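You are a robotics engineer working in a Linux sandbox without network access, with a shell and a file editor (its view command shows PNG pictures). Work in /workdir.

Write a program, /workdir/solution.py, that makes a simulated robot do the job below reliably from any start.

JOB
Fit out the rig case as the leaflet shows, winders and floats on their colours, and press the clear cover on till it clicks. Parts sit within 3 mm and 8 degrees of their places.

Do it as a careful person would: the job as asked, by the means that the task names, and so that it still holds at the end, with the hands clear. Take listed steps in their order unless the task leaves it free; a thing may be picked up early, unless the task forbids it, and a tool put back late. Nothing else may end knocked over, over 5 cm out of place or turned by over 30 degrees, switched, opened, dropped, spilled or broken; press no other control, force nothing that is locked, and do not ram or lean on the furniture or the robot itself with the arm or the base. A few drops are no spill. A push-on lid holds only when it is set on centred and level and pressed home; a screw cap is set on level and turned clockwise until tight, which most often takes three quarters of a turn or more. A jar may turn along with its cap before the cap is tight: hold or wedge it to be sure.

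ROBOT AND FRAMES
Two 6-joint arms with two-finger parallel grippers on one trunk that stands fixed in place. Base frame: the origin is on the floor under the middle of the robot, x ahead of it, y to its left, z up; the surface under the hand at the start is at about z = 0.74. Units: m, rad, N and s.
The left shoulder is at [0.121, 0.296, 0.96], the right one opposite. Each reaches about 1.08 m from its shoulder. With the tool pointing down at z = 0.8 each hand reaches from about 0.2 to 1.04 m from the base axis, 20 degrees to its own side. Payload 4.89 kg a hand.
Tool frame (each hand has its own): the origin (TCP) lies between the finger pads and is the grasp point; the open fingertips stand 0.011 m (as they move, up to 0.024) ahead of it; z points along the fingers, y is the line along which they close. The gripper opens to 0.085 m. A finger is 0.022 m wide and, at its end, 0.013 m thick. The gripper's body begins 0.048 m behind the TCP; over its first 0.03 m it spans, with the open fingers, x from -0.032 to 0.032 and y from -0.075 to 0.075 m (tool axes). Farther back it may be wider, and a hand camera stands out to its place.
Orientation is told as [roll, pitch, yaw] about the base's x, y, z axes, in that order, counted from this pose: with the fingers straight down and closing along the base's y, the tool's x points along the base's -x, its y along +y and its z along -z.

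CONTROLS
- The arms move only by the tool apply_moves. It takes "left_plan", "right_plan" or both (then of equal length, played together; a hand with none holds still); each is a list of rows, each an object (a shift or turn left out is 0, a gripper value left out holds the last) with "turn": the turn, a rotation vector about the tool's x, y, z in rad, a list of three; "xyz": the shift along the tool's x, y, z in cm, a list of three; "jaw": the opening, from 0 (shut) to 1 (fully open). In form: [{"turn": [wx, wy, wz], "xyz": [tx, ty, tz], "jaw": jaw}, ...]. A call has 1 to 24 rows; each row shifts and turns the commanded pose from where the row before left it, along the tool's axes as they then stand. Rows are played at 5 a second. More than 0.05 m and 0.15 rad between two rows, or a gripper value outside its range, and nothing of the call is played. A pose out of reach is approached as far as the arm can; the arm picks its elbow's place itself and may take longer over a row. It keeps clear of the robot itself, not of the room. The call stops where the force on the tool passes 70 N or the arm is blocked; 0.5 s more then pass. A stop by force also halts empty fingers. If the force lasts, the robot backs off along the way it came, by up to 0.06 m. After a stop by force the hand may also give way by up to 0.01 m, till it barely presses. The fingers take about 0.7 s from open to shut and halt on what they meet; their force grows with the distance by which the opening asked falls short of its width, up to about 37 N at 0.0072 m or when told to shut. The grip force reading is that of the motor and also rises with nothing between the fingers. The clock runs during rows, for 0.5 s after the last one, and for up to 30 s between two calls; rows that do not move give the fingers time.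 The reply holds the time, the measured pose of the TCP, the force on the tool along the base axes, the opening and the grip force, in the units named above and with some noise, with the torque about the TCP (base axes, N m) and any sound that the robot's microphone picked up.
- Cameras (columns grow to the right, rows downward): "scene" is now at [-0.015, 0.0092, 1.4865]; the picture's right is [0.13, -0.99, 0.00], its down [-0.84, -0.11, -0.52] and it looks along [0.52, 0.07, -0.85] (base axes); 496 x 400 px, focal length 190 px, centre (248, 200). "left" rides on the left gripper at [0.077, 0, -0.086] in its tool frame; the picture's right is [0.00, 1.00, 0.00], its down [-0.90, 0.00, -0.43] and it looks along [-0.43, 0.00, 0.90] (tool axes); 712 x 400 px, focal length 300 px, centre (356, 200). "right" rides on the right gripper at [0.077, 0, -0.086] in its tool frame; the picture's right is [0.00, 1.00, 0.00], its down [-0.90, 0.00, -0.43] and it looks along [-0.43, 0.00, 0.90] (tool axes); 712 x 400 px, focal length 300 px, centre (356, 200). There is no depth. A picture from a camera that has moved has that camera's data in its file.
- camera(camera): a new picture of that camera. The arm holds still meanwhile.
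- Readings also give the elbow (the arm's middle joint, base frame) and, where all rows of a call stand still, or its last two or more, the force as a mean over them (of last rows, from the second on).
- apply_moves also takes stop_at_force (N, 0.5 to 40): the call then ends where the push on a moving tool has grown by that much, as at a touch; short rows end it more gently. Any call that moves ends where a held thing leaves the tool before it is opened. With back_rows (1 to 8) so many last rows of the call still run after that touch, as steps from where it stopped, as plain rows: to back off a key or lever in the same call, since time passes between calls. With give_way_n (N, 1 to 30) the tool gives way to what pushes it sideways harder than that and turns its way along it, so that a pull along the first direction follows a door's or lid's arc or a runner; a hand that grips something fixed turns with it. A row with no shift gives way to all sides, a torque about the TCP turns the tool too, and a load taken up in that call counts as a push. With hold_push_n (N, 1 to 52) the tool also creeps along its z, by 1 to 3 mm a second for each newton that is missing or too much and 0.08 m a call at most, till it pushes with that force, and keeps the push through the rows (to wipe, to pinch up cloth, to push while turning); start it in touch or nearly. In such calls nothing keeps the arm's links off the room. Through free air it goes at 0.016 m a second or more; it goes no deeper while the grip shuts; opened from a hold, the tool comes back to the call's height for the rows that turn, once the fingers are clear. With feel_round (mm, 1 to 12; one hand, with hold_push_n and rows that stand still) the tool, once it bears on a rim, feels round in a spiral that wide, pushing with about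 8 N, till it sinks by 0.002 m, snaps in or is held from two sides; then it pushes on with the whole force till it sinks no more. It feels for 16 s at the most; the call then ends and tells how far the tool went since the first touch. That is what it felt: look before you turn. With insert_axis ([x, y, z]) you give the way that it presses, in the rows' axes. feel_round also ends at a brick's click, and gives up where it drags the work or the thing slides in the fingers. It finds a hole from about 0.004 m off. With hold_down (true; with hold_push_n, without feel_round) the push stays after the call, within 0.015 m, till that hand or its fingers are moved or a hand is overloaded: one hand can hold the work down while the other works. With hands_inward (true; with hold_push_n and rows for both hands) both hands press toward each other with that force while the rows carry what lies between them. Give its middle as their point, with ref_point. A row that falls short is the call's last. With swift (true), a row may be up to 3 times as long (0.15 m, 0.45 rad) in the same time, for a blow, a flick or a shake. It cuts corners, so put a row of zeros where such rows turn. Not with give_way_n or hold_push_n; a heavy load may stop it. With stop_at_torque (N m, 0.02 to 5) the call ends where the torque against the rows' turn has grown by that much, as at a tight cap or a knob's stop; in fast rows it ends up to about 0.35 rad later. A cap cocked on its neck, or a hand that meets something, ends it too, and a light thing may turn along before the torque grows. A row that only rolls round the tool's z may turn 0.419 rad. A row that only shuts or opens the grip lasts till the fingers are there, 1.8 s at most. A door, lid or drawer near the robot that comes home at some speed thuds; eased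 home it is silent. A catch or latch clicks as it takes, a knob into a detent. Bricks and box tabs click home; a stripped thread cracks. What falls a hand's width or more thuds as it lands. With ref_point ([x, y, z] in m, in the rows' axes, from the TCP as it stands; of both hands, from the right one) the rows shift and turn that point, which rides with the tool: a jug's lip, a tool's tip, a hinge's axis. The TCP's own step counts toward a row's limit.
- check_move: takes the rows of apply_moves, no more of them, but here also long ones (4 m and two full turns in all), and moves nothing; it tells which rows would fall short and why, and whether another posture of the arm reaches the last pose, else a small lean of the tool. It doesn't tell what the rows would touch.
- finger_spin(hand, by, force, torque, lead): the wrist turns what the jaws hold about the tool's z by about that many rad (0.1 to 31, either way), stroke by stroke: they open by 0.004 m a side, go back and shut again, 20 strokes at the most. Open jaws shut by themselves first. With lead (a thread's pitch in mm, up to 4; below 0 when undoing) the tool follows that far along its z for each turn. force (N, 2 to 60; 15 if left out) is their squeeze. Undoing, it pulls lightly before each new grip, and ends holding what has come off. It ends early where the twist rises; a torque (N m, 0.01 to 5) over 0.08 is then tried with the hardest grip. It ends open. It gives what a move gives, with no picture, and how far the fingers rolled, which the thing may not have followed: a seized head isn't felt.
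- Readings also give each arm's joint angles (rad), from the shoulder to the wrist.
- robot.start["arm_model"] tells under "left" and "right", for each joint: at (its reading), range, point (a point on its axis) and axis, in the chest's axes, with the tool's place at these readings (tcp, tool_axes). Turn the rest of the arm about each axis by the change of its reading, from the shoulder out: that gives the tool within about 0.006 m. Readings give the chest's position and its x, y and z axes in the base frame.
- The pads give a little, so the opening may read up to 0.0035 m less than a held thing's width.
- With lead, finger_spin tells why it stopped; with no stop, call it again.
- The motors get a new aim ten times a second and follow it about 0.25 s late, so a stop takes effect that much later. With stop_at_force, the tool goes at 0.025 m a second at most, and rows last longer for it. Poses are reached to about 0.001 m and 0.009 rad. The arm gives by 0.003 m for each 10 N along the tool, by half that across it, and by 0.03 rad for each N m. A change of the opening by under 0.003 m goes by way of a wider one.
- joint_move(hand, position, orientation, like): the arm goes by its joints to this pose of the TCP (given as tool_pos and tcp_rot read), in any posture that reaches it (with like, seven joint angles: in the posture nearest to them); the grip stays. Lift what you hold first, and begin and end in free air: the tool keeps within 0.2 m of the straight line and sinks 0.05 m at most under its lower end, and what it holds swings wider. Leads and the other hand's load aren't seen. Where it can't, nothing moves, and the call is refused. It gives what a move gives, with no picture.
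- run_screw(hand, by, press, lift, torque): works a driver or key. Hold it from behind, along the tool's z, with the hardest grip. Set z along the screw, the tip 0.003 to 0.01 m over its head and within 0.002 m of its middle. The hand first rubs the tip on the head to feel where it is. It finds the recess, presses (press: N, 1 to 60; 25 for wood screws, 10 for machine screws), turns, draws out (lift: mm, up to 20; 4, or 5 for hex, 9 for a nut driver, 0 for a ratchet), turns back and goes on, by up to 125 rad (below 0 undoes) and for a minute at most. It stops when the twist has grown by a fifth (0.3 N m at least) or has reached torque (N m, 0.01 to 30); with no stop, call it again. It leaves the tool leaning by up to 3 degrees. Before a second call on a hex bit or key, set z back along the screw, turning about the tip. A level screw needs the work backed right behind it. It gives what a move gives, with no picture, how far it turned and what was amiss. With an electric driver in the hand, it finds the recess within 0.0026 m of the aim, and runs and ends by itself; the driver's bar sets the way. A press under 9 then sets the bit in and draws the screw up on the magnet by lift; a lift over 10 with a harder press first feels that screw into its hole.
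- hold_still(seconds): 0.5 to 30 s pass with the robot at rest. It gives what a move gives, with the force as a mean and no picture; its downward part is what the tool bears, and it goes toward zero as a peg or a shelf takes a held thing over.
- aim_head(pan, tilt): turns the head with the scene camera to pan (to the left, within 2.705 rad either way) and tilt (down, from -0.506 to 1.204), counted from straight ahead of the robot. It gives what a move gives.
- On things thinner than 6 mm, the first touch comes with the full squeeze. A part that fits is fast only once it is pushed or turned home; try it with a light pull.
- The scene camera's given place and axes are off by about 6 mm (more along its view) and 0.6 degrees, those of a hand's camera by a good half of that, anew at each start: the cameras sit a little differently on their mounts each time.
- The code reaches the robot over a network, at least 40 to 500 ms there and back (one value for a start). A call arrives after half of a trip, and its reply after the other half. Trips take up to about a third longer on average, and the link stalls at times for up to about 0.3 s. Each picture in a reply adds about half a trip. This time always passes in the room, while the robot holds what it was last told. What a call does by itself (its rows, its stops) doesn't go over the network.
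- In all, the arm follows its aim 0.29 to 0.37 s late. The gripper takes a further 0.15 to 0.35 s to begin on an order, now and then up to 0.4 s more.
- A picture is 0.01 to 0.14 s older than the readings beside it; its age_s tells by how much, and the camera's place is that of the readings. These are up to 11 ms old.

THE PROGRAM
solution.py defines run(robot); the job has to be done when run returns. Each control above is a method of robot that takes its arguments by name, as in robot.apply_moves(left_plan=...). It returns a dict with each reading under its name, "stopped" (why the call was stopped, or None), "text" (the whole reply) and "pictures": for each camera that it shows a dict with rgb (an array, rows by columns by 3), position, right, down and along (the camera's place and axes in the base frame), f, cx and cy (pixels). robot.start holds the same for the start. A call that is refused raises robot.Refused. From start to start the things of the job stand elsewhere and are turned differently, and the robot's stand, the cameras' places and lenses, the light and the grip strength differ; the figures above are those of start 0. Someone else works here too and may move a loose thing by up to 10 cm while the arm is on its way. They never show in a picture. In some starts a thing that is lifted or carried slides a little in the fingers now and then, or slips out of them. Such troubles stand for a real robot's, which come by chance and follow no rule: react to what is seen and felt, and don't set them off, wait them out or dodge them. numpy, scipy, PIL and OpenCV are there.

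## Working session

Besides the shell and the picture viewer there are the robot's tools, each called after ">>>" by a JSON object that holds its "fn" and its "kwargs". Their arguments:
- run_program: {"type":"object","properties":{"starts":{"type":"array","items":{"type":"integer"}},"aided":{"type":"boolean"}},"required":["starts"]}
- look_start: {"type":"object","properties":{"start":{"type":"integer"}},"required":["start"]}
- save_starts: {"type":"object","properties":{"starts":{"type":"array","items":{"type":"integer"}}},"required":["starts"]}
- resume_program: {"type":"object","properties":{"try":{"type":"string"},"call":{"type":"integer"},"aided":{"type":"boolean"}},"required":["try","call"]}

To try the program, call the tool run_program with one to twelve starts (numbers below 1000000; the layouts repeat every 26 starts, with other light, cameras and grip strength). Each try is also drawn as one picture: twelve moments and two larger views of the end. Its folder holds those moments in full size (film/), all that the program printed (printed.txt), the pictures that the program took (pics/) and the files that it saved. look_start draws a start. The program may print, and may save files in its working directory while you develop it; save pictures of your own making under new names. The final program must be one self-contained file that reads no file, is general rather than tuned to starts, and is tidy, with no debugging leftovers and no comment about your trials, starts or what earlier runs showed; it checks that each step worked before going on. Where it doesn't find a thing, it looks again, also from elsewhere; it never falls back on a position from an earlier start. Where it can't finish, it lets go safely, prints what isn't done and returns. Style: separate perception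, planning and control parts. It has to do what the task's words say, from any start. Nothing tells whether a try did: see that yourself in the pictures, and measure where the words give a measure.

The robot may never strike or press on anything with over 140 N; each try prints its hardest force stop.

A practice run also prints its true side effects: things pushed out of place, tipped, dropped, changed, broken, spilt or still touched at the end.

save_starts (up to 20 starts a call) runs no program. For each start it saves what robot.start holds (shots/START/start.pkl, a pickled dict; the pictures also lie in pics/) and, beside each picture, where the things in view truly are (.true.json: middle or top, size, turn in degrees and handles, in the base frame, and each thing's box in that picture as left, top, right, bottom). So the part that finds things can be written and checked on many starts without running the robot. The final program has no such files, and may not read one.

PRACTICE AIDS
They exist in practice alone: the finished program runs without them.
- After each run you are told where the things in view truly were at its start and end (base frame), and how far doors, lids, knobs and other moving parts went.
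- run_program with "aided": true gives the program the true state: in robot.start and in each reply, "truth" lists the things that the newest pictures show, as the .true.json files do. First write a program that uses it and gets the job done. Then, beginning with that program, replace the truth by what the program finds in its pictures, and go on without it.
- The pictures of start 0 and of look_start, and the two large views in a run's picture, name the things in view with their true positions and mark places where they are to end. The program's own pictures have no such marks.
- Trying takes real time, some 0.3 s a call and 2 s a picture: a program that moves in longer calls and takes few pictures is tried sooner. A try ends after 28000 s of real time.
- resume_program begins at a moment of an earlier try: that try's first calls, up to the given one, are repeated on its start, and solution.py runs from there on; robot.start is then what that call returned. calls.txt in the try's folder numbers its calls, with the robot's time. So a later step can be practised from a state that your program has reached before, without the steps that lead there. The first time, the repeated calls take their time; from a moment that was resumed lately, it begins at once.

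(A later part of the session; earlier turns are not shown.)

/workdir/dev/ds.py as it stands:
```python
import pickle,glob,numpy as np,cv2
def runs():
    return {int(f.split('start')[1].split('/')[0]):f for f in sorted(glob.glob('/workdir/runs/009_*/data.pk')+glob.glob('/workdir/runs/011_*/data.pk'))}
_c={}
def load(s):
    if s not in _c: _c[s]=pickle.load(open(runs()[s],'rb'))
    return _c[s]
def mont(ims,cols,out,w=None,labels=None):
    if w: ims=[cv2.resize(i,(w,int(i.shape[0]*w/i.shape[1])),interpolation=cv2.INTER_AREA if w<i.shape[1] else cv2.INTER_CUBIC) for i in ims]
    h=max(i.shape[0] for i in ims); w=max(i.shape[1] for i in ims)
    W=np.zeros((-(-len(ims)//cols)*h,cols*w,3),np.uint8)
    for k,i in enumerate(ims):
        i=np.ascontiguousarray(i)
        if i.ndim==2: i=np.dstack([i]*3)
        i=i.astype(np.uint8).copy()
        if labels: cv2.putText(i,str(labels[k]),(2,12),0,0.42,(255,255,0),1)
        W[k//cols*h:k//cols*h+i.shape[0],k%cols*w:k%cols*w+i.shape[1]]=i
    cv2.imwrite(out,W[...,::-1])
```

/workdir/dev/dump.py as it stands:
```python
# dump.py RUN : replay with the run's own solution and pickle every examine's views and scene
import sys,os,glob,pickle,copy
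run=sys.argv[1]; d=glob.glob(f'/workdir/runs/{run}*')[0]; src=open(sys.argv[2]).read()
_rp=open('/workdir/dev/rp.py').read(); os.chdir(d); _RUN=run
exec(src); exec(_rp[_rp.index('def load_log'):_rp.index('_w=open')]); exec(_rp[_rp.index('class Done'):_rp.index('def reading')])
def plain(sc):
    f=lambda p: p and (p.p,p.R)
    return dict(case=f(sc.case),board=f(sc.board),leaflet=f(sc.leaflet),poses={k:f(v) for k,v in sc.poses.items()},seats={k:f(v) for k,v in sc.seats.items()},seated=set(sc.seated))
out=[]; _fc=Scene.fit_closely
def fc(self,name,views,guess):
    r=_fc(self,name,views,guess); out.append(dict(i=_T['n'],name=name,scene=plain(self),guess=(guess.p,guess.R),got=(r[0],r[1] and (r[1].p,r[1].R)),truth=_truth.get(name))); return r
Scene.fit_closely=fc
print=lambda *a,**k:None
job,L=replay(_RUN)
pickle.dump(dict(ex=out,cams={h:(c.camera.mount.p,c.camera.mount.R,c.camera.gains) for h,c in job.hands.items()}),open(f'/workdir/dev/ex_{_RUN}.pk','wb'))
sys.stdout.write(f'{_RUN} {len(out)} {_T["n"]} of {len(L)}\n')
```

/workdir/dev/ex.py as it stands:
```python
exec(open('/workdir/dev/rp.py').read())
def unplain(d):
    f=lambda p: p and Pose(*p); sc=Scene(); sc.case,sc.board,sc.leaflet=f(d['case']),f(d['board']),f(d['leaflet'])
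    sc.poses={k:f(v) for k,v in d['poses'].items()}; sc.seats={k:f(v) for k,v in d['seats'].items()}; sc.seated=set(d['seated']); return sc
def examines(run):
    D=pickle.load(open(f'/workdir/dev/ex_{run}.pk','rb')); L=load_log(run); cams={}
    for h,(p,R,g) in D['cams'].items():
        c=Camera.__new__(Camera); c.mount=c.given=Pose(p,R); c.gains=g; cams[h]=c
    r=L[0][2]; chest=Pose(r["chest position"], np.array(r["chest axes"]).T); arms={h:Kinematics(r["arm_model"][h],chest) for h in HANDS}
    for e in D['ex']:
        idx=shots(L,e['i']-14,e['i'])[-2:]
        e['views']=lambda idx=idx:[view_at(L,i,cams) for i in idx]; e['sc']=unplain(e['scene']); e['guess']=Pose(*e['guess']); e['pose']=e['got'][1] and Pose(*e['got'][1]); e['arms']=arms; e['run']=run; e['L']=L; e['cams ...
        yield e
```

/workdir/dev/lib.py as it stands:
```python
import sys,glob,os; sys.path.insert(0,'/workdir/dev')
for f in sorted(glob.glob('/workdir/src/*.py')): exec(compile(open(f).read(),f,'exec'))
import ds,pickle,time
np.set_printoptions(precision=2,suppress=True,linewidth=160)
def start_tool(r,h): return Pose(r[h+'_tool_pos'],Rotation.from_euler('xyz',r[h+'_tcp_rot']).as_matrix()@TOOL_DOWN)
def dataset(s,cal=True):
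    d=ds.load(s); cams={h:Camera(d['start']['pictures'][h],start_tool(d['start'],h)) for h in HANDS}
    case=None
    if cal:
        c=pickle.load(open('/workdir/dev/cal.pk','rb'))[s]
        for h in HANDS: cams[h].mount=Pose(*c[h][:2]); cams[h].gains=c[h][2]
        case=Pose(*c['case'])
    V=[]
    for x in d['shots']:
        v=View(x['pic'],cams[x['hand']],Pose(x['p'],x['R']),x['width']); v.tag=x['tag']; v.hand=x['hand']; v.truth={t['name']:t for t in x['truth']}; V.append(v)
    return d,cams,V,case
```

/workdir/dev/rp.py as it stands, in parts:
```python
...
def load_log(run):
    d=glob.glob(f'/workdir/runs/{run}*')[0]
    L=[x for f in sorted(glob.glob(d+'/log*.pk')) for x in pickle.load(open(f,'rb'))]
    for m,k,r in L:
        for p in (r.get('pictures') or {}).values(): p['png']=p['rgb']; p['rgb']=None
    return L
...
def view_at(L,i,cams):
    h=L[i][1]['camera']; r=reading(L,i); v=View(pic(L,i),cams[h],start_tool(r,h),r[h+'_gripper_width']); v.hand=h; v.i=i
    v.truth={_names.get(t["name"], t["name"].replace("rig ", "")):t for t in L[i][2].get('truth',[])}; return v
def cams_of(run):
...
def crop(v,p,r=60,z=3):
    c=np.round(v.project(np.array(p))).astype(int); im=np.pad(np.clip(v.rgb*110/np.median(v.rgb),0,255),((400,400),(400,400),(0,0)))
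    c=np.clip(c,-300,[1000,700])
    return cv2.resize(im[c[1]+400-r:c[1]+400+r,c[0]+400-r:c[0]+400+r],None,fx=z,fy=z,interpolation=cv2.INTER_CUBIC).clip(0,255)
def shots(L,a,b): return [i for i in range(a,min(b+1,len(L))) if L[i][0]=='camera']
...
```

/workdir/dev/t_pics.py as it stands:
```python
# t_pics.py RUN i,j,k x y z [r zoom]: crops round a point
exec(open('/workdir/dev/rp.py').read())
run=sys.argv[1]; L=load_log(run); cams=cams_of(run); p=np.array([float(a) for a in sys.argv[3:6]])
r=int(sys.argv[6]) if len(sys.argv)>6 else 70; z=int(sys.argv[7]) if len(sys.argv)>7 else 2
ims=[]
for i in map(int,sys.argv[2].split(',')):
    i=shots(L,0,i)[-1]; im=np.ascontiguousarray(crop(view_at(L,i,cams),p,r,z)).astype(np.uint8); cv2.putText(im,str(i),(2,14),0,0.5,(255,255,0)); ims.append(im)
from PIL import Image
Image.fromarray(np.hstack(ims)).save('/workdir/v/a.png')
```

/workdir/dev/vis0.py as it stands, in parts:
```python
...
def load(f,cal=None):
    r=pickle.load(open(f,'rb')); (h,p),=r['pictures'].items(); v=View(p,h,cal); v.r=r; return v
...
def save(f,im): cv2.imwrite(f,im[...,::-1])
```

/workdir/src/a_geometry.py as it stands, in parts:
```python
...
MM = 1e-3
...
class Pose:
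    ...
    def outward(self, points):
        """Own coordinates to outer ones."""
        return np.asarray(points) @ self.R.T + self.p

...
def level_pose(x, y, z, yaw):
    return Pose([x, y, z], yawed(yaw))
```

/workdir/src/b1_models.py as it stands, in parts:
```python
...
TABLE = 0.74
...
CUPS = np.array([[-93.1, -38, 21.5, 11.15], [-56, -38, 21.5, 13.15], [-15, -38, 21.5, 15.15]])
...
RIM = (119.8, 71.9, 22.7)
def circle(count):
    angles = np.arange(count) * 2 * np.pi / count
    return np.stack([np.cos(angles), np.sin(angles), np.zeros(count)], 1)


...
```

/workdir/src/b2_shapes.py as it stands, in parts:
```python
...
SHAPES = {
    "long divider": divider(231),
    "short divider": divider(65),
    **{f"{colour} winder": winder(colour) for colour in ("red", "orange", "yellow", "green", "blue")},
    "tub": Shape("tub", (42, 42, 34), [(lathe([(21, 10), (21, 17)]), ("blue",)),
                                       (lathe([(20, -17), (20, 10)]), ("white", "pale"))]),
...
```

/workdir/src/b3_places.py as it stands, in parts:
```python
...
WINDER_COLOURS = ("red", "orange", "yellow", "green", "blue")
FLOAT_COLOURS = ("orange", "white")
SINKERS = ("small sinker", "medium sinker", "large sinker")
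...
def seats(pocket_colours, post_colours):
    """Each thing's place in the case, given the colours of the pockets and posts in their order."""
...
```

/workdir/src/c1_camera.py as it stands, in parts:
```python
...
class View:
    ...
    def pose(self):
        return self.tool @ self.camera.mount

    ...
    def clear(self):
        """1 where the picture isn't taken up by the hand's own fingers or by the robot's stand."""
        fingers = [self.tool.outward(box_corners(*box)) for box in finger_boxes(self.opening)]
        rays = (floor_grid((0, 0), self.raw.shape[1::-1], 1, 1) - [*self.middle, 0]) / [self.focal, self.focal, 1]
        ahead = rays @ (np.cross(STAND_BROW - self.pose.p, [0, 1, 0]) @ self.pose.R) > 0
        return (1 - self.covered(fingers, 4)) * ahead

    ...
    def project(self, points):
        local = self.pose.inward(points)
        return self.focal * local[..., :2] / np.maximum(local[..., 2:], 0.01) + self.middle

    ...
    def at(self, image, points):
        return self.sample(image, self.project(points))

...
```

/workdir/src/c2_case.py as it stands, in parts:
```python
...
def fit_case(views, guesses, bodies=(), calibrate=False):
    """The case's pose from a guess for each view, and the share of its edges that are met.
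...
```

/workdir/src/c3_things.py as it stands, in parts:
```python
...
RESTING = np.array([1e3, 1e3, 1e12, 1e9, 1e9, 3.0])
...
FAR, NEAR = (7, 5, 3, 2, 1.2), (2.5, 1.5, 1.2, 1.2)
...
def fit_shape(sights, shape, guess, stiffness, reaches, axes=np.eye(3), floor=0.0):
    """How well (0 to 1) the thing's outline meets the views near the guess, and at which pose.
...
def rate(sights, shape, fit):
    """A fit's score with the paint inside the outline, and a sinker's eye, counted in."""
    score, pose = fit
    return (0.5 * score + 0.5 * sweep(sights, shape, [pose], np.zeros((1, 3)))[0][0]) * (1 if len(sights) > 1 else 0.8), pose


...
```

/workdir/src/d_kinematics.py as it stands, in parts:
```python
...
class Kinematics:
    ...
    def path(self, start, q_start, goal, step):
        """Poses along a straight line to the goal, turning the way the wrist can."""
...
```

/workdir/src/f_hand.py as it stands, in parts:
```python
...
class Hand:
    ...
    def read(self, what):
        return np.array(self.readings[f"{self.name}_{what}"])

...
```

```bash
cd /workdir && kill -- -$(cat /tmp/bash_jobs.1000/946111705780/pid); cat dev/rp.py; cat dev/t_ex.py; cat dev/t_stuck.py
```

```text
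exec(open('/workdir/dev/lib.py').read())
def load_log(run):
    d=glob.glob(f'/workdir/runs/{run}*')[0]
    L=[x for f in sorted(glob.glob(d+'/log*.pk')) for x in pickle.load(open(f,'rb'))]
    for m,k,r in L:
        for p in (r.get('pictures') or {}).values(): p['png']=p['rgb']; p['rgb']=None
    return L
def pic(L,i,c=None):
    r=L[i][2]['pictures']; p=dict(r[c or L[i][1]['camera']]); p['rgb']=cv2.imdecode(p['png'],1); return p
_w=open('/workdir/dev/wrap.py').read(); exec(_w[:_w.index('class _Rec')])
class Done(Exception): pass
class Replay:
    class Refused(Exception): pass
    def __init__(s,L,upto=None): s.L=L; s.i=0; s.upto=upto or len(L)-1; s.start=s.rep(0)
    def rep(s,i):
        d=dict(s.L[i][2])
        if d.get('pictures'): d['pictures']={c:pic(s.L,i,c) for c in d['pictures']}
        for t in d.get("truth") or []: _truth[_names.get(t["name"], t["name"].replace("rig ", ""))] = t
        _T['n']=i; return d
    def __getattr__(s,m):
        def f(**k):
            s.i+=1
            if s.i>s.upto: raise Done()
            if s.L[s.i][0]!=m: print('DIVERGED at',s.i,m,s.L[s.i][0]); raise Done()
            return s.rep(s.i)
        return f
def replay(run,upto=None):
    L=load_log(run); job=Job(Replay(L,upto))
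    try: job.do()
    except Done: pass
    return job,L
def reading(L,i):
    while 'left_tool_pos' not in L[i][2]: i-=1
    return L[i][2]
def view_at(L,i,cams):
    h=L[i][1]['camera']; r=reading(L,i); v=View(pic(L,i),cams[h],start_tool(r,h),r[h+'_gripper_width']); v.hand=h; v.i=i
    v.truth={_names.get(t["name"], t["name"].replace("rig ", "")):t for t in L[i][2].get('truth',[])}; return v
def cams_of(run):
    f=f'/tmp/cams_{run}.pk'
    if not os.path.exists(f):
        L=load_log(run); hands={}
        rb=Replay(L); rd=dict(rb.start); out={}
        for h in HANDS:
            c=Camera(rd['pictures'][h],start_tool(rd,h)); idx=[i for i,(m,k,r) in enumerate(L) if m=='camera' and k['camera']==h][:8]
            V=[view_at(L,i,{h:c}) for i in idx]; V=[v for v in V if v.pose.p[2]<1.05][:6]
            t=[v.truth['case'] for v in V if 'case' in v.truth][0]; g=level_pose(*t['centre'][:2],TABLE,np.radians(t['yaw']))
            case,sc=fit_case(V,[fit_case([v],[spot_case([v],*around(g.p,0.05))])[0] for v in V],calibrate=True)
            out[h]=(c.mount.p,c.mount.R,white_balance(V,case))
        pickle.dump(out,open(f,'wb'))
    o=pickle.load(open(f,'rb')); cams={}
    for h in HANDS:
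        c=Camera.__new__(Camera); c.mount=c.given=Pose(*o[h][:2]); c.gains=o[h][2]; cams[h]=c
    return cams
def crop(v,p,r=60,z=3):
    c=np.round(v.project(np.array(p))).astype(int); im=np.pad(np.clip(v.rgb*110/np.median(v.rgb),0,255),((400,400),(400,400),(0,0)))
    c=np.clip(c,-300,[1000,700])
    return cv2.resize(im[c[1]+400-r:c[1]+400+r,c[0]+400-r:c[0]+400+r],None,fx=z,fy=z,interpolation=cv2.INTER_CUBIC).clip(0,255)
def shots(L,a,b): return [i for i in range(a,min(b+1,len(L))) if L[i][0]=='camera']
def drawfit(v,name,pose,centre,r=55,z=3,paint=None,col=(0,255,0),im=None):
    c=np.round(v.project(np.array(centre))).astype(int)
    if im is None:
        if paint is None: im=crop(v,centre,r,z)
        else: im=np.dstack([cv2.resize(np.pad(paint*255,400)[c[1]+400-r:c[1]+400+r,c[0]+400-r:c[0]+400+r],None,fx=z,fy=z)]*3)
    im=np.ascontiguousarray(im).astype(np.uint8)
    if pose is not None:
        for pts,_,_ in outline(v,SHAPES[name],pose,3):
            for p in (v.project(pts)-c+r+0.5)*z: cv2.circle(im,(int(p[0]),int(p[1])),1,col,-1)
    return im
def scene_of(L,i,without=()):
    T={}
    for m,k,r in L[:i+1]:
        for t in r.get('truth') or []: T[_names.get(t["name"], t["name"].replace("rig ", ""))]=t
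    sc=Scene(); lp=lambda t:level_pose(*t['centre'][:2],TABLE,np.radians(t['yaw']))
    sc.case=lp(T['case']); sc.board=lp(T['case parts board'])
    return sc,T
exec(open('/workdir/dev/ex.py').read())
import re
for run in sys.argv[2:]:
    for e in examines(run):
        if not re.search(sys.argv[1],e['name']) or not e['truth']: continue
        t0=time.time(); s,p=e['sc'].fit_closely(e['name'],e['views'](),e['guess']); t=e['truth']
        f=lambda s,p: f"{s:.2f} {((p.p-t['centre'])*1000).round(1)} tilt {np.degrees(np.arccos(p.axis[2].clip(-1,1))):.0f}" if p else 'none'
        print(run[-2:],e['i'],e['name'][:6],f(s,p),'| was',f(e['got'][0],e['pose']),'| tt',t['tilt'],round(time.time()-t0))
exec(open('/workdir/dev/ex.py').read())
cases=[('021_start115',116),('021_start115',192),('021_start120',211),('021_start122',319),('021_start122',346),('021_start122',403),('021_start118',289)]
if len(sys.argv)>1: cases=[(a.split(':')[0],int(a.split(':')[1])) for a in sys.argv[1:]]
rows=[]
for run,i in cases:
    e=min(examines(run),key=lambda e:abs(e['i']-i)); V=e['views'](); sc=e['sc']; p=e['pose']; n=e['name']
    ims=[drawfit(v,n,p,p.p,r=75,z=2) for v in V]
    T=Terrain(obstacles(sc,[n])); c=np.round((p.p[:2]-T.CORNER)/MM).astype(int)
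    h=T.heights[c[1]-75:c[1]+75,c[0]-75:c[0]+75]; im=cv2.resize(np.dstack([h*4]*3),None,fx=2,fy=2,interpolation=0)
    for pts,_ in SHAPES[n].pieces:
        hull=cv2.convexHull(np.round(((p.outward(pts)[:,:2]-T.CORNER)/MM-c+75)*2).astype(np.int32)); cv2.polylines(im,[hull],True,(0,255,0))
    im=np.ascontiguousarray(im.transpose(1,0,2)[::-1,::-1]); cv2.putText(im,f"{run[-3:]} {e['i']} {n}",(2,14),0,0.5,(255,255,0))
    rows.append(np.vstack(ims+[im]))
from PIL import Image
Image.fromarray(np.hstack(rows).astype(np.uint8)).save('/workdir/v/a.png')
```

```bash
cd /workdir && sed -i 's/^job,L=replay(_RUN)/job,L=replay(_RUN,int(sys.argv[3]) if len(sys.argv)>3 else None)/' dev/dump.py && time timeout 400 python3 dev/dump.py 024_start173 dev/sol_024.py 522; python3 dev/t_pics.py 024_start173 496,510,513,516,519 0.585 -0.248 0.765 40 4; cp v/a.png v/b.png;  python3 dev/t_pics.py 024_start173 56,60,64,67,70 0.158 0.31 0.749 150 1; cat dev/ex.py
```

```text
024_start173 24 522 of 1442
exec(open('/workdir/dev/rp.py').read())
def unplain(d):
    f=lambda p: p and Pose(*p); sc=Scene(); sc.case,sc.board,sc.leaflet=f(d['case']),f(d['board']),f(d['leaflet'])
    sc.poses={k:f(v) for k,v in d['poses'].items()}; sc.seats={k:f(v) for k,v in d['seats'].items()}; sc.seated=set(d['seated']); return sc
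def examines(run):
    D=pickle.load(open(f'/workdir/dev/ex_{run}.pk','rb')); L=load_log(run); cams={}
    for h,(p,R,g) in D['cams'].items():
        c=Camera.__new__(Camera); c.mount=c.given=Pose(p,R); c.gains=g; cams[h]=c
    r=L[0][2]; chest=Pose(r["chest position"], np.array(r["chest axes"]).T); arms={h:Kinematics(r["arm_model"][h],chest) for h in HANDS}
    for e in D['ex']:
        idx=shots(L,e['i']-14,e['i'])[-2:]
        e['views']=lambda idx=idx:[view_at(L,i,cams) for i in idx]; e['sc']=unplain(e['scene']); e['guess']=Pose(*e['guess']); e['pose']=e['got'][1] and Pose(*e['got'][1]); e['arms']=arms; e['run']=run; e['L']=L; e['cams']=cams
        yield e
real	2m20.445s
user	2m19.448s
sys	0m1.204s
Traceback (most recent call last):
  File "/workdir/dev/t_pics.py", line 7, in <module>
    i=shots(L,0,i)[-1]; im=np.ascontiguousarray(crop(view_at(L,i,cams),p,r,z)).astype(np.uint8); cv2.putText(im,str(i),(2,14),0,0.5,(255,255,0)); ims.append(im)
                                                ~~~~^^^^^^^^^^^^^^^^^^^^^^^^^
  File "<string>", line 57, in crop
cv2.error: OpenCV(4.12.0) /io/opencv/modules/imgproc/src/resize.cpp:4208: error: (-215:Assertion failed) !ssize.empty() in function 'resize'
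```

View /workdir/v/b.png

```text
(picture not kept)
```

View /workdir/v/a.png

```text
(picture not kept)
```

```bash
cd /workdir && cat dev/lib.py | head -30; du -sh runs; ls runs | grep -E "^02[234]" | wc -l; df -h /workdir | tail -1
```

```text
import sys,glob,os; sys.path.insert(0,'/workdir/dev')
for f in sorted(glob.glob('/workdir/src/*.py')): exec(compile(open(f).read(),f,'exec'))
import ds,pickle,time
np.set_printoptions(precision=2,suppress=True,linewidth=160)
def start_tool(r,h): return Pose(r[h+'_tool_pos'],Rotation.from_euler('xyz',r[h+'_tcp_rot']).as_matrix()@TOOL_DOWN)
def dataset(s,cal=True):
    d=ds.load(s); cams={h:Camera(d['start']['pictures'][h],start_tool(d['start'],h)) for h in HANDS}
    case=None
    if cal:
        c=pickle.load(open('/workdir/dev/cal.pk','rb'))[s]
        for h in HANDS: cams[h].mount=Pose(*c[h][:2]); cams[h].gains=c[h][2]
        case=Pose(*c['case'])
    V=[]
    for x in d['shots']:
        v=View(x['pic'],cams[x['hand']],Pose(x['p'],x['R']),x['width']); v.tag=x['tag']; v.hand=x['hand']; v.truth={t['name']:t for t in x['truth']}; V.append(v)
    return d,cams,V,case
4.5G	runs
36
/dev/vda        252G  6.0G   76G   8% /
```

```bash
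cd /workdir && cat src/c2_case.py src/e1_terrain.py
```

```text
# ---------------------------------------------------------------- perception: the case

CASE_POINTS, CASE_OUTWARD = case_edges()


def around(point, radius):
    return np.subtract(point[:2], radius), np.add(point[:2], radius)


def ranked(fits):
    return sorted(fits, key=lambda fit: -fit[0])


def best_of(fits):
    return max(fits, key=lambda fit: fit[0], default=(0.0, None))


def ridges(views, grid):
    """How much each point of the grid is brighter than what lies round it."""
    total = 0
    for view in views:
        flat = view.at(view.brightness, grid)
        seen = cv2.erode(view.at(view.clear, grid), np.ones((7, 7), np.uint8))
        contrast = cv2.GaussianBlur(flat, (0, 0), 0.6) - cv2.GaussianBlur(flat, (0, 0), 2.0)
        total = total + seen * np.tanh(contrast / 0.08)
    return total


def spot_case(views, low, high, lifts=(0.0,)):
    """The level pose within these bounds at which the case's walls best match bright ridges.

    The lifts make up for a camera whose height is in doubt."""
    step, half = 2 * MM, 75
    grid = floor_grid(np.subtract(low, half * step), np.add(high, half * step), TABLE + 21 * MM, step)
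    maps = [ridges(views, grid + lift * UP) for lift in lifts]
    fits = []
    for yaw in np.radians(np.arange(0, 360, 2)):
        crests = (CASE_POINTS - 1.5 * MM * CASE_OUTWARD) @ yawed(yaw).T
        columns, rows = np.round(crests[:, :2] / step).astype(int).T + half
        template = np.zeros((2 * half + 1,) * 2, np.float32)
        np.add.at(template, (rows, columns), 1)
        for shown in maps:
            _, score, _, (column, row) = cv2.minMaxLoc(cv2.matchTemplate(shown, template, cv2.TM_CCORR))
            fits.append((score, level_pose(*grid[row + half, column + half, :2], TABLE, yaw)))
    return best_of(fits)[1]


def match_case(view, case, clear, reach):
    """The case's edge points in sight: those met in the picture, where, and along which normals."""
    points, outward = case.outward(CASE_POINTS), CASE_OUTWARD @ case.R.T
    pixels = view.project(points)
    along = view.project(points + 1e-4 * np.cross(UP, outward)) - pixels
    normals = unit(along[:, ::-1] * [-1, 1])
    offsets = np.arange(-reach - 0.5, reach + 0.51, 0.25)
    profile = view.sample(view.brightness, pixels[:, None] + offsets[:, None] * normals[:, None])
    misses, _, drop = best_offsets(profile[:, :-4] - profile[:, 4:], offsets[2:-2], reach)
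    sighted = view.sample(clear, pixels) > 0.99
    met = sighted & (drop > 0.05)
    return CASE_POINTS[met], (pixels + misses[:, None] * normals)[met], normals[met], sighted.sum()


def fit_case(views, guesses, bodies=(), calibrate=False):
    """The case's pose from a guess for each view, and the share of its edges that are met.

    With calibrate, the camera's mount is fitted along with it."""
    camera, case = views[0].camera, guesses[0]
    clears = [view.clear * (1 - view.covered(bodies, 2)) for view in views]
    stiffness = np.r_[1, 1, 1e12, 1e12, 1e12, 1, np.full(6, 1e4 if calibrate else 1e12)]
    for reach, scale in ((5, 4), (4, 2), (3, 1), (3, 0.6), (2, 0.4), (2, 0.4)):
        rows, misses, sighted = [], [], 0
        for view, guess, clear in zip(views, guesses, clears):
            own, pixels, normals, count = match_case(view, guess, clear, reach)
            points = case.outward(own)
            slopes = view.slopes(points, normals)
            rows.append(np.hstack([slopes, np.cross(points - case.p, slopes), -slopes @ view.tool.R,
                                   -np.cross(points - view.pose.p, slopes) @ view.tool.R]))
            misses.append(((pixels - view.project(points)) * normals).sum(1))
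            sighted += count
        misses = np.concatenate(misses)
        strain = np.r_[np.zeros(6), camera.mount.p - camera.given.p,
                       turn_vector(camera.mount.R @ camera.given.R.T)] * calibrate
        step = robust_step(np.vstack(rows), misses, scale, stiffness, strain)
        case = level_pose(*(case.p + step[:3])[:2], TABLE, case.yaw + step[5])
        guesses = [case] * len(views)
        if calibrate:
            camera.mount = camera.mount.nudged(step[6:])
    return case, np.sum(np.abs(misses) < 0.8) / max(sighted, 150)


def fit_mount(views, near):
    """Fit a camera's mount to its views of the case, beginning with those that agree on where that is."""
    guesses = [fit_case([view], [spot_case([view], *around(near, 0.11), (-8 * MM, 0, 8 * MM))])[0] for view in views]
    agreeing = max(([k for k, other in enumerate(guesses) if np.linalg.norm(other.p - guess.p) < 0.018
                     and abs(wrap(other.yaw - guess.yaw)) < 0.06] for guess in guesses), key=len)
    case, _ = fit_case([views[k] for k in agreeing], [guesses[k] for k in agreeing], calibrate=True)
    return fit_case(views, [case] * len(views), calibrate=True)


def white_balance(views, case):
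    """Gains that make the bare floor of the empty case grey."""
    floor = case.outward(floor_grid((-0.1, -0.018), (0.1, 0.005), CASE_FLOOR * MM, 3 * MM).reshape(-1, 3))
    colours = [view.at(view.raw.astype(np.float32), floor)[view.at(view.clear, floor) > 0.99] for view in views]
    colour = np.median(np.vstack(colours), 0)
    return (colour.mean() / colour).astype(np.float32)


def read_colours(views, case):
    """The colours of the case's pockets and of its posts, in their order."""
    def best_order(colours, marks):
        shown = np.array([[np.mean([view.at(view.paint(colour), case.outward(mark * MM)) for view in views])
                           for colour in colours] for mark in marks])
        order = max(itertools.permutations(range(len(colours))), key=lambda order: shown[range(len(order)), order].sum())
        return [colours[k] for k in order]

    pocket_floor = floor_grid((-6, -15), (7, 16), CASE_FLOOR, 3).reshape(-1, 3)
    return (best_order(WINDER_COLOURS, [pocket_floor + [x, y, 0] for x, y in POCKETS]),
            best_order(FLOAT_COLOURS, [6 * circle(16) + post[:3] for post in POSTS]))


# ---------------------------------------------------------------- planning: free room

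HAND_BODY = np.array([((-32, -45, -100), (32, 45, -48)), ((-52, -17, -116), (-30, 17, -79)),
                      ((30, -16, -116), (97, 16, -82)), ((-36, -36, -200), (36, 36, -100))]) * MM
WRIST_RADIUS = 0.07


def box_surface(low, high, spacing):
    lines = [np.linspace(a, b, int(np.ceil((b - a) / spacing)) + 1) for a, b in zip(low, high)]
    points = np.stack(np.meshgrid(*lines), -1).reshape(-1, 3)
    return points[(np.isclose(points, low) | np.isclose(points, high)).any(1)]


@functools.cache
def hand_surface(opening_mm):
    """Points (tool frame) all over the hand at this opening."""
    fingers = finger_boxes(opening_mm * MM)
    return np.vstack([box_surface(*box, (3 if box[1, 2] > -0.02 else 6) * MM) for box in fingers]
                     + [box_surface(*box, 9 * MM) for box in HAND_BODY])


def hand_corners(opening):
    return np.vstack([box_corners(*box) for box in (*finger_boxes(opening), *HAND_BODY)])


def leaflet_bodies(leaflet):
    """Convex bodies round the leaning leaflet, and round the room beside and behind it, which is not looked at."""
    bodies = []
    for share in np.arange(0, 1, 0.02) if leaflet is not None else ():
        left, right = (LEAFLET_WIDTH / 2 + (0.008 if share < limit else 0.8) for limit in (0.9, 0.3))
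        bodies.append(leaflet.outward(box_corners((-left, share * LEAFLET_DEPTH - 0.003, 0),
                                                  (right, LEAFLET_DEPTH + 0.1, (share + 0.02) * LEAFLET_HEIGHT))))
    return bodies


def obstacles(scene, without):
    """Convex bodies round all that is known to stand on the table."""
    bodies = [*map(scene.case.outward, CASE_BODIES), *map(scene.board.outward, BOARD_BODIES), *scene.bodies(without)]
    if "cover" in scene.poses and "cover" not in without:
        bodies.append(scene.poses["cover"].outward(COVER_BLOCK))
    return bodies + leaflet_bodies(scene.leaflet)


class Terrain:
    """How high things stand on the table, in mm on a 1 mm grid, widened by each of the margins."""

    CORNER, CELLS = np.array([-0.1, -0.9]), (1800, 1400)
    MARGINS = (1, 2, 3, 5, 8)

    def __init__(self, bodies):
        heights = np.zeros(self.CELLS, np.uint8)
        for corners in sorted(bodies, key=lambda corners: corners[:, 2].max()):
            hull = cv2.convexHull(np.round((corners[:, :2] - self.CORNER) / MM).astype(np.int32))
            cv2.fillConvexPoly(heights, hull, int(np.clip((corners[:, 2].max() - TABLE) / MM + 0.5, 0, 255)))
        self.heights = heights
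        self.widened = [cv2.dilate(heights, cv2.getStructuringElement(cv2.MORPH_ELLIPSE, (2 * margin + 1,) * 2))
                        for margin in self.MARGINS]
        self.coarse = cv2.dilate(heights, np.ones((2 * int(WRIST_RADIUS / MM),) * 2, np.uint8))

    def cells(self, grid, points):
        columns, rows = np.moveaxis(np.round((points[..., :2] - self.CORNER) / MM).astype(int), -1, 0)
        return grid[rows.clip(0, self.CELLS[0] - 1), columns.clip(0, self.CELLS[1] - 1)]

    def level(self, heights, points):
        return TABLE + MM * self.cells(heights, points)

    def room(self, points):
        """The widest margin (mm) by which the points keep clear, when lowered to their place."""
        points = points[points[:, 2] < self.level(self.widened[-1], points) + 0.8 * MM]
        room = 0
        for margin, heights in zip(self.MARGINS, self.widened):
            if (points[:, 2] < self.level(heights, points) + 0.8 * MM).any():
                break
            room = margin
        return room

    def lift_over(self, points):
        """How much higher the points have to be to pass well over everything."""
        return (self.level(self.coarse, points) + 0.02 - points[:, 2]).max()

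    def gaps(self, height):
        """For each cell, how far (mm) it is to the nearest thing that stands higher than this."""
        return cv2.distanceTransform((TABLE + MM * self.heights <= height).astype(np.uint8), cv2.DIST_L2, 5)

    def clears_wrist(self, joints):
        """For rows of joint points: whether forearm and wrist stay over everything."""
        points = np.concatenate([joints[:, 3:], (joints[:, 2:3] + joints[:, 3:4]) / 2], 1)
        return (points[..., 2] - WRIST_RADIUS > self.level(self.coarse, points)).all(1)
```

```bash
cd /workdir && cat > dev/t_eye.py <<'E'
exec(open('/workdir/dev/rp.py').read())
import re
out=[]
for d in sorted(glob.glob('/workdir/runs/02[234]_*'))[int(sys.argv[1])::2]:
    run=os.path.basename(d)
    if not glob.glob(d+'/log0*.pk'): continue
    txt=open(d+'/log.txt').read()
    cases=[(int(m[1]),[float(a) for a in m[2].split()],float(m[3])) for m in re.finditer(r'\[(\d+)\] case case [\d.]+ at \[([^\]]*)\] tilt [\d.]+ yaw ([-\d.]+)',txt)]
    first={n:[int(a) for a in re.findall(r'\[(\d+)\] held '+n,txt)] for n in SINKERS+('cover',)}
    L=load_log(run); cams=cams_of(run); S=seats(WINDER_COLOURS,FLOAT_COLOURS)
    for i,p,yaw in cases:
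        if L[i][0]!='camera' or (first['cover'] and i>=first['cover'][0]) or i>560 and run=='024_start173': continue
        v=view_at(L,i,cams); case,sc=fit_case([v],[level_pose(p[0]/1000,p[1]/1000,TABLE,np.radians(yaw))])
        for k,n in enumerate(SINKERS):
            if not first[n]: continue
            state='empty' if i<first[n][0] else 'full' if i>first[n][-1] else None
            seat=case@S[n]; eye=seat.outward([[0,0,SHAPES[n].size[2]/2-2.5*MM]])
            if state is None or v.at(v.clear,eye+0.004*circle(8)).min()<0.99 or np.linalg.norm(v.pose.p-seat.p)>0.22: continue
            if L[i][2] and v.opening<0.06 and any(i in first[m] for m in SINKERS): continue
            rim=case.outward((np.array([*CUPS[k,:2],CUPS[k,2]])+(CUPS[k,3]-1.2)*circle(24))*MM)
            pts=eye+np.vstack([np.zeros((1,3)),MM*circle(6),2*MM*circle(10)])
            b=cv2.GaussianBlur(v.brightness,(0,0),0.7)
            A=v.at(b,pts).max()-np.percentile(v.at(b,rim),75); G=v.at(v.glints,eye)[0]
            sights=[(v,v.clear)]; fit=fit_shape(sights,SHAPES[n],seat,RESTING,NEAR,floor=TABLE+RIM[2]*MM); s=rate(sights,SHAPES[n],fit)[0]
            out.append((run,i,n,state,A,G,s,np.linalg.norm(v.pose.p-seat.p),crop(v,seat.p+[0,0,0.008],24,2).astype(np.uint8)))
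pickle.dump(out,open(f'/tmp/eye{sys.argv[1]}.pk','wb'))
E
(timeout 560 python3 dev/t_eye.py 0 & timeout 560 python3 dev/t_eye.py 1; wait) 2>&1 | tail; ls -la /tmp/eye*
```

```text
-rw-r--r-- 1 agent agent 30687472 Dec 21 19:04 /tmp/eye0.pk
-rw-r--r-- 1 agent agent 28687942 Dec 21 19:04 /tmp/eye1.pk
```

```bash
cd /workdir && cat > /tmp/e2.py <<'E'
import pickle,numpy as np,cv2
from PIL import Image
o=pickle.load(open('/tmp/eye0.pk','rb'))+pickle.load(open('/tmp/eye1.pk','rb'))
np.set_printoptions(precision=2,suppress=True)
for n in ('small','medium','large'):
  for st in('empty','full'):
    r=np.array([x[4:7] for x in o if x[3]==st and x[2].startswith(n)])
    print(n,st,len(r),*[nm+str(np.percentile(r[:,k],[0,2,10,50,90,98,100])) for k,nm in enumerate('AGs')])
rows=[]
for st,sg in(('empty',-1),('full',1)):
    r=sorted([x for x in o if x[3]==st],key=lambda x:sg*x[4])[:28]
    ims=[]
    for x in r:
        im=np.ascontiguousarray(x[8]); cv2.putText(im,f'{x[0][-3:]} {x[1]}',(1,10),0,0.35,(255,255,0)); cv2.putText(im,f'{x[4]:.2f} {x[2][0]}',(1,92),0,0.35,(255,255,0)); ims.append(im)
    rows+=[np.hstack(ims[:14]),np.hstack(ims[14:])]
Image.fromarray(np.vstack(rows)).save('/workdir/v/a.png')
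E
python3 /tmp/e2.py
```

```text
small empty 361 A[-1.28 -1.21 -1.12 -0.76  0.01  0.4   0.74] G[0.   0.   0.02 0.1  0.4  0.58 1.  ] s[-0.01  0.1   0.14  0.39  0.57  0.64  0.67]
small full 201 A[-0.57 -0.37  0.05  0.38  0.58  0.69  0.78] G[0.02 0.06 0.15 1.   1.   1.   1.  ] s[0.09 0.11 0.19 0.32 0.39 0.42 0.45]
medium empty 554 A[-1.48 -1.29 -1.07 -0.58  0.01  0.36  0.67] G[0.   0.   0.01 0.1  0.35 0.63 1.  ] s[0.04 0.08 0.16 0.37 0.53 0.58 0.62]
medium full 157 A[-0.51 -0.43 -0.07  0.44  0.67  0.79  0.85] G[0.   0.02 0.06 1.   1.   1.   1.  ] s[0.11 0.13 0.14 0.32 0.37 0.39 0.42]
large empty 665 A[-1.27 -1.18 -0.94 -0.24  0.05  0.27  0.57] G[0.   0.   0.02 0.11 0.4  0.73 0.99] s[0.03 0.08 0.18 0.26 0.48 0.54 0.58]
large full 200 A[-0.18 -0.06  0.23  0.54  0.85  0.98  1.09] G[0.   0.   0.05 1.   1.   1.   1.  ] s[0.14 0.15 0.18 0.33 0.38 0.41 0.43]
```

View /workdir/v/a.png

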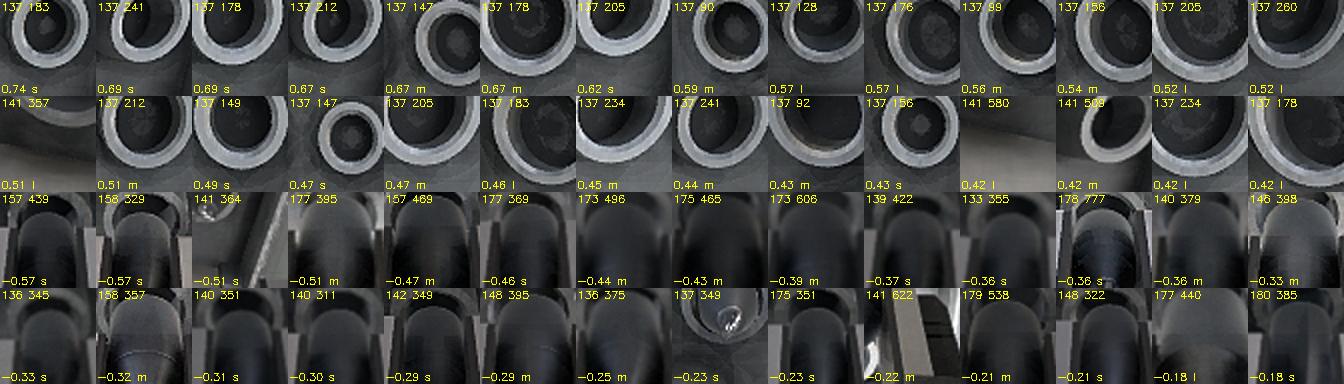

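```bash
cd /workdir && cat > /tmp/e2.py <<'E'
import pickle,numpy as np,cv2,re
from PIL import Image
o=pickle.load(open('/tmp/eye0.pk','rb'))+pickle.load(open('/tmp/eye1.pk','rb'))
held={r:{int(a)+1 for a in re.findall(r'\[(\d+)\] held',open(f'/workdir/runs/{r}/log.txt').read())} for r in {x[0] for x in o}}
o=[x for x in o if x[0] not in('022_start137','022_start141') and not(x[3]=='full' and x[1] in held[x[0]])]
np.set_printoptions(precision=2,suppress=True)
for n in ('small','medium','large'):
  for st in('empty','full'):
    r=np.array([x[4:7] for x in o if x[3]==st and x[2].startswith(n)])
    print(n,st,len(r),*[nm+str(np.percentile(r[:,k],[0,2,10,50,90,98,100])) for k,nm in enumerate('AG')])
for ta,tg in ((0.1,0.7),(0.15,0.7),(0.15,0.5),(0.1,0.8),(0.2,0.6),(0.05,0.8)):
    print(ta,tg,[round(np.mean([x[4]>ta and x[5]>tg for x in o if x[3]==st]),4) for st in('empty','full')])
rows=[]
for st,sg in(('empty',-1),('full',1)):
    r=sorted([x for x in o if x[3]==st],key=lambda x:sg*min(x[4]/0.15,(x[5]-0.55)/0.15))[:28]
    ims=[]
    for x in r:
        im=np.ascontiguousarray(x[8]); cv2.putText(im,f'{x[0][-3:]} {x[1]}',(1,10),0,0.35,(255,255,0)); cv2.putText(im,f'{x[4]:.2f} {x[5]:.2f} {x[2][0]}',(1,92),0,0.35,(255,255,0)); ims.append(im)
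    rows+=[np.hstack(ims[:14]),np.hstack(ims[14:])]
Image.fromarray(np.vstack(rows)).save('/workdir/v/a.png')
E
python3 /tmp/e2.py
```

```text
small empty 335 A[-1.28 -1.21 -1.13 -0.82 -0.01  0.02  0.27] G[0.   0.   0.02 0.1  0.4  0.57 1.  ]
small full 92 A[-0.51  0.07  0.15  0.41  0.6   0.74  0.78] G[0.04 0.57 0.93 1.   1.   1.   1.  ]
medium empty 518 A[-1.48 -1.3  -1.09 -0.64 -0.01  0.07  0.35] G[0.   0.   0.   0.1  0.32 0.59 1.  ]
medium full 67 A[0.   0.24 0.27 0.5  0.68 0.77 0.85] G[0.03 0.9  1.   1.   1.   1.   1.  ]
large empty 623 A[-1.27 -1.18 -0.95 -0.41  0.03  0.13  0.51] G[0.   0.   0.02 0.11 0.39 0.72 0.99]
large full 82 A[0.3  0.32 0.4  0.58 0.89 1.03 1.09] G[0.39 0.7  1.   1.   1.   1.   1.  ]
0.1 0.7 [np.float64(0.0047), np.float64(0.9544)]
0.15 0.7 [np.float64(0.0034), np.float64(0.9419)]
0.15 0.5 [np.float64(0.0047), np.float64(0.9461)]
0.1 0.8 [np.float64(0.0027), np.float64(0.9502)]
0.2 0.6 [np.float64(0.0034), np.float64(0.9212)]
0.05 0.8 [np.float64(0.0041), np.float64(0.971)]
```

View /workdir/v/a.png

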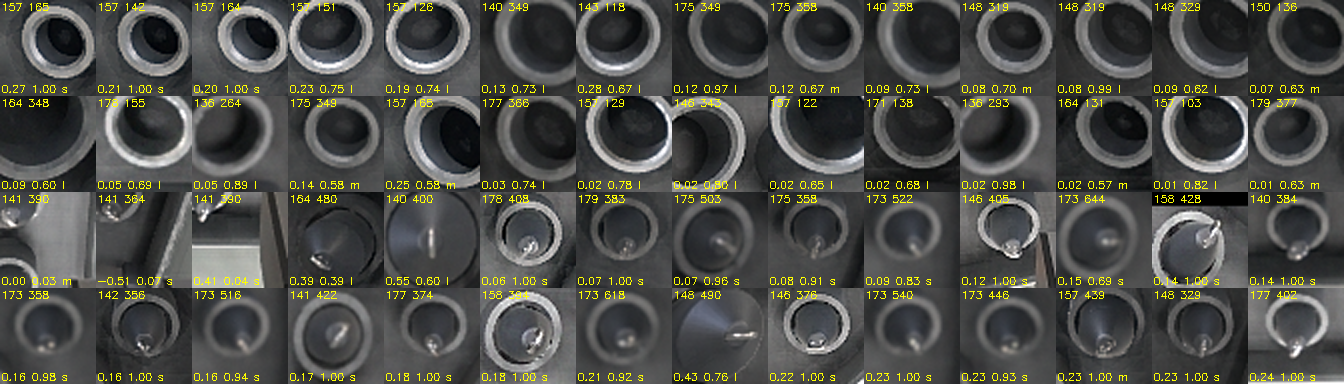

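```bash
cd /workdir && cat > /tmp/p.py <<'E'
exec(open('/workdir/dev/rp.py').read())
run='024_start173'; L=load_log(run); cams=cams_of(run); ims=[]
for i in shots(L,53,71):
    v=view_at(L,i,cams); im=np.ascontiguousarray((v.raw*(0.5+0.5*v.clear[...,None])).astype(np.uint8))
    for y in np.arange(-0.3,0.5,0.05):
        p=v.project(np.array([0.1585,y,0.749])); cv2.circle(im,(int(p[0]),int(p[1])),2,(0,255,0),-1)
    ims.append(im)
from PIL import Image
print(len(ims)); ims=(ims+ims)[:6]
Image.fromarray(np.vstack([np.hstack(ims[k:k+2]) for k in (0,2,4)])).save('/workdir/v/a.png')
E
python3 /tmp/p.py
```

```text
5
```

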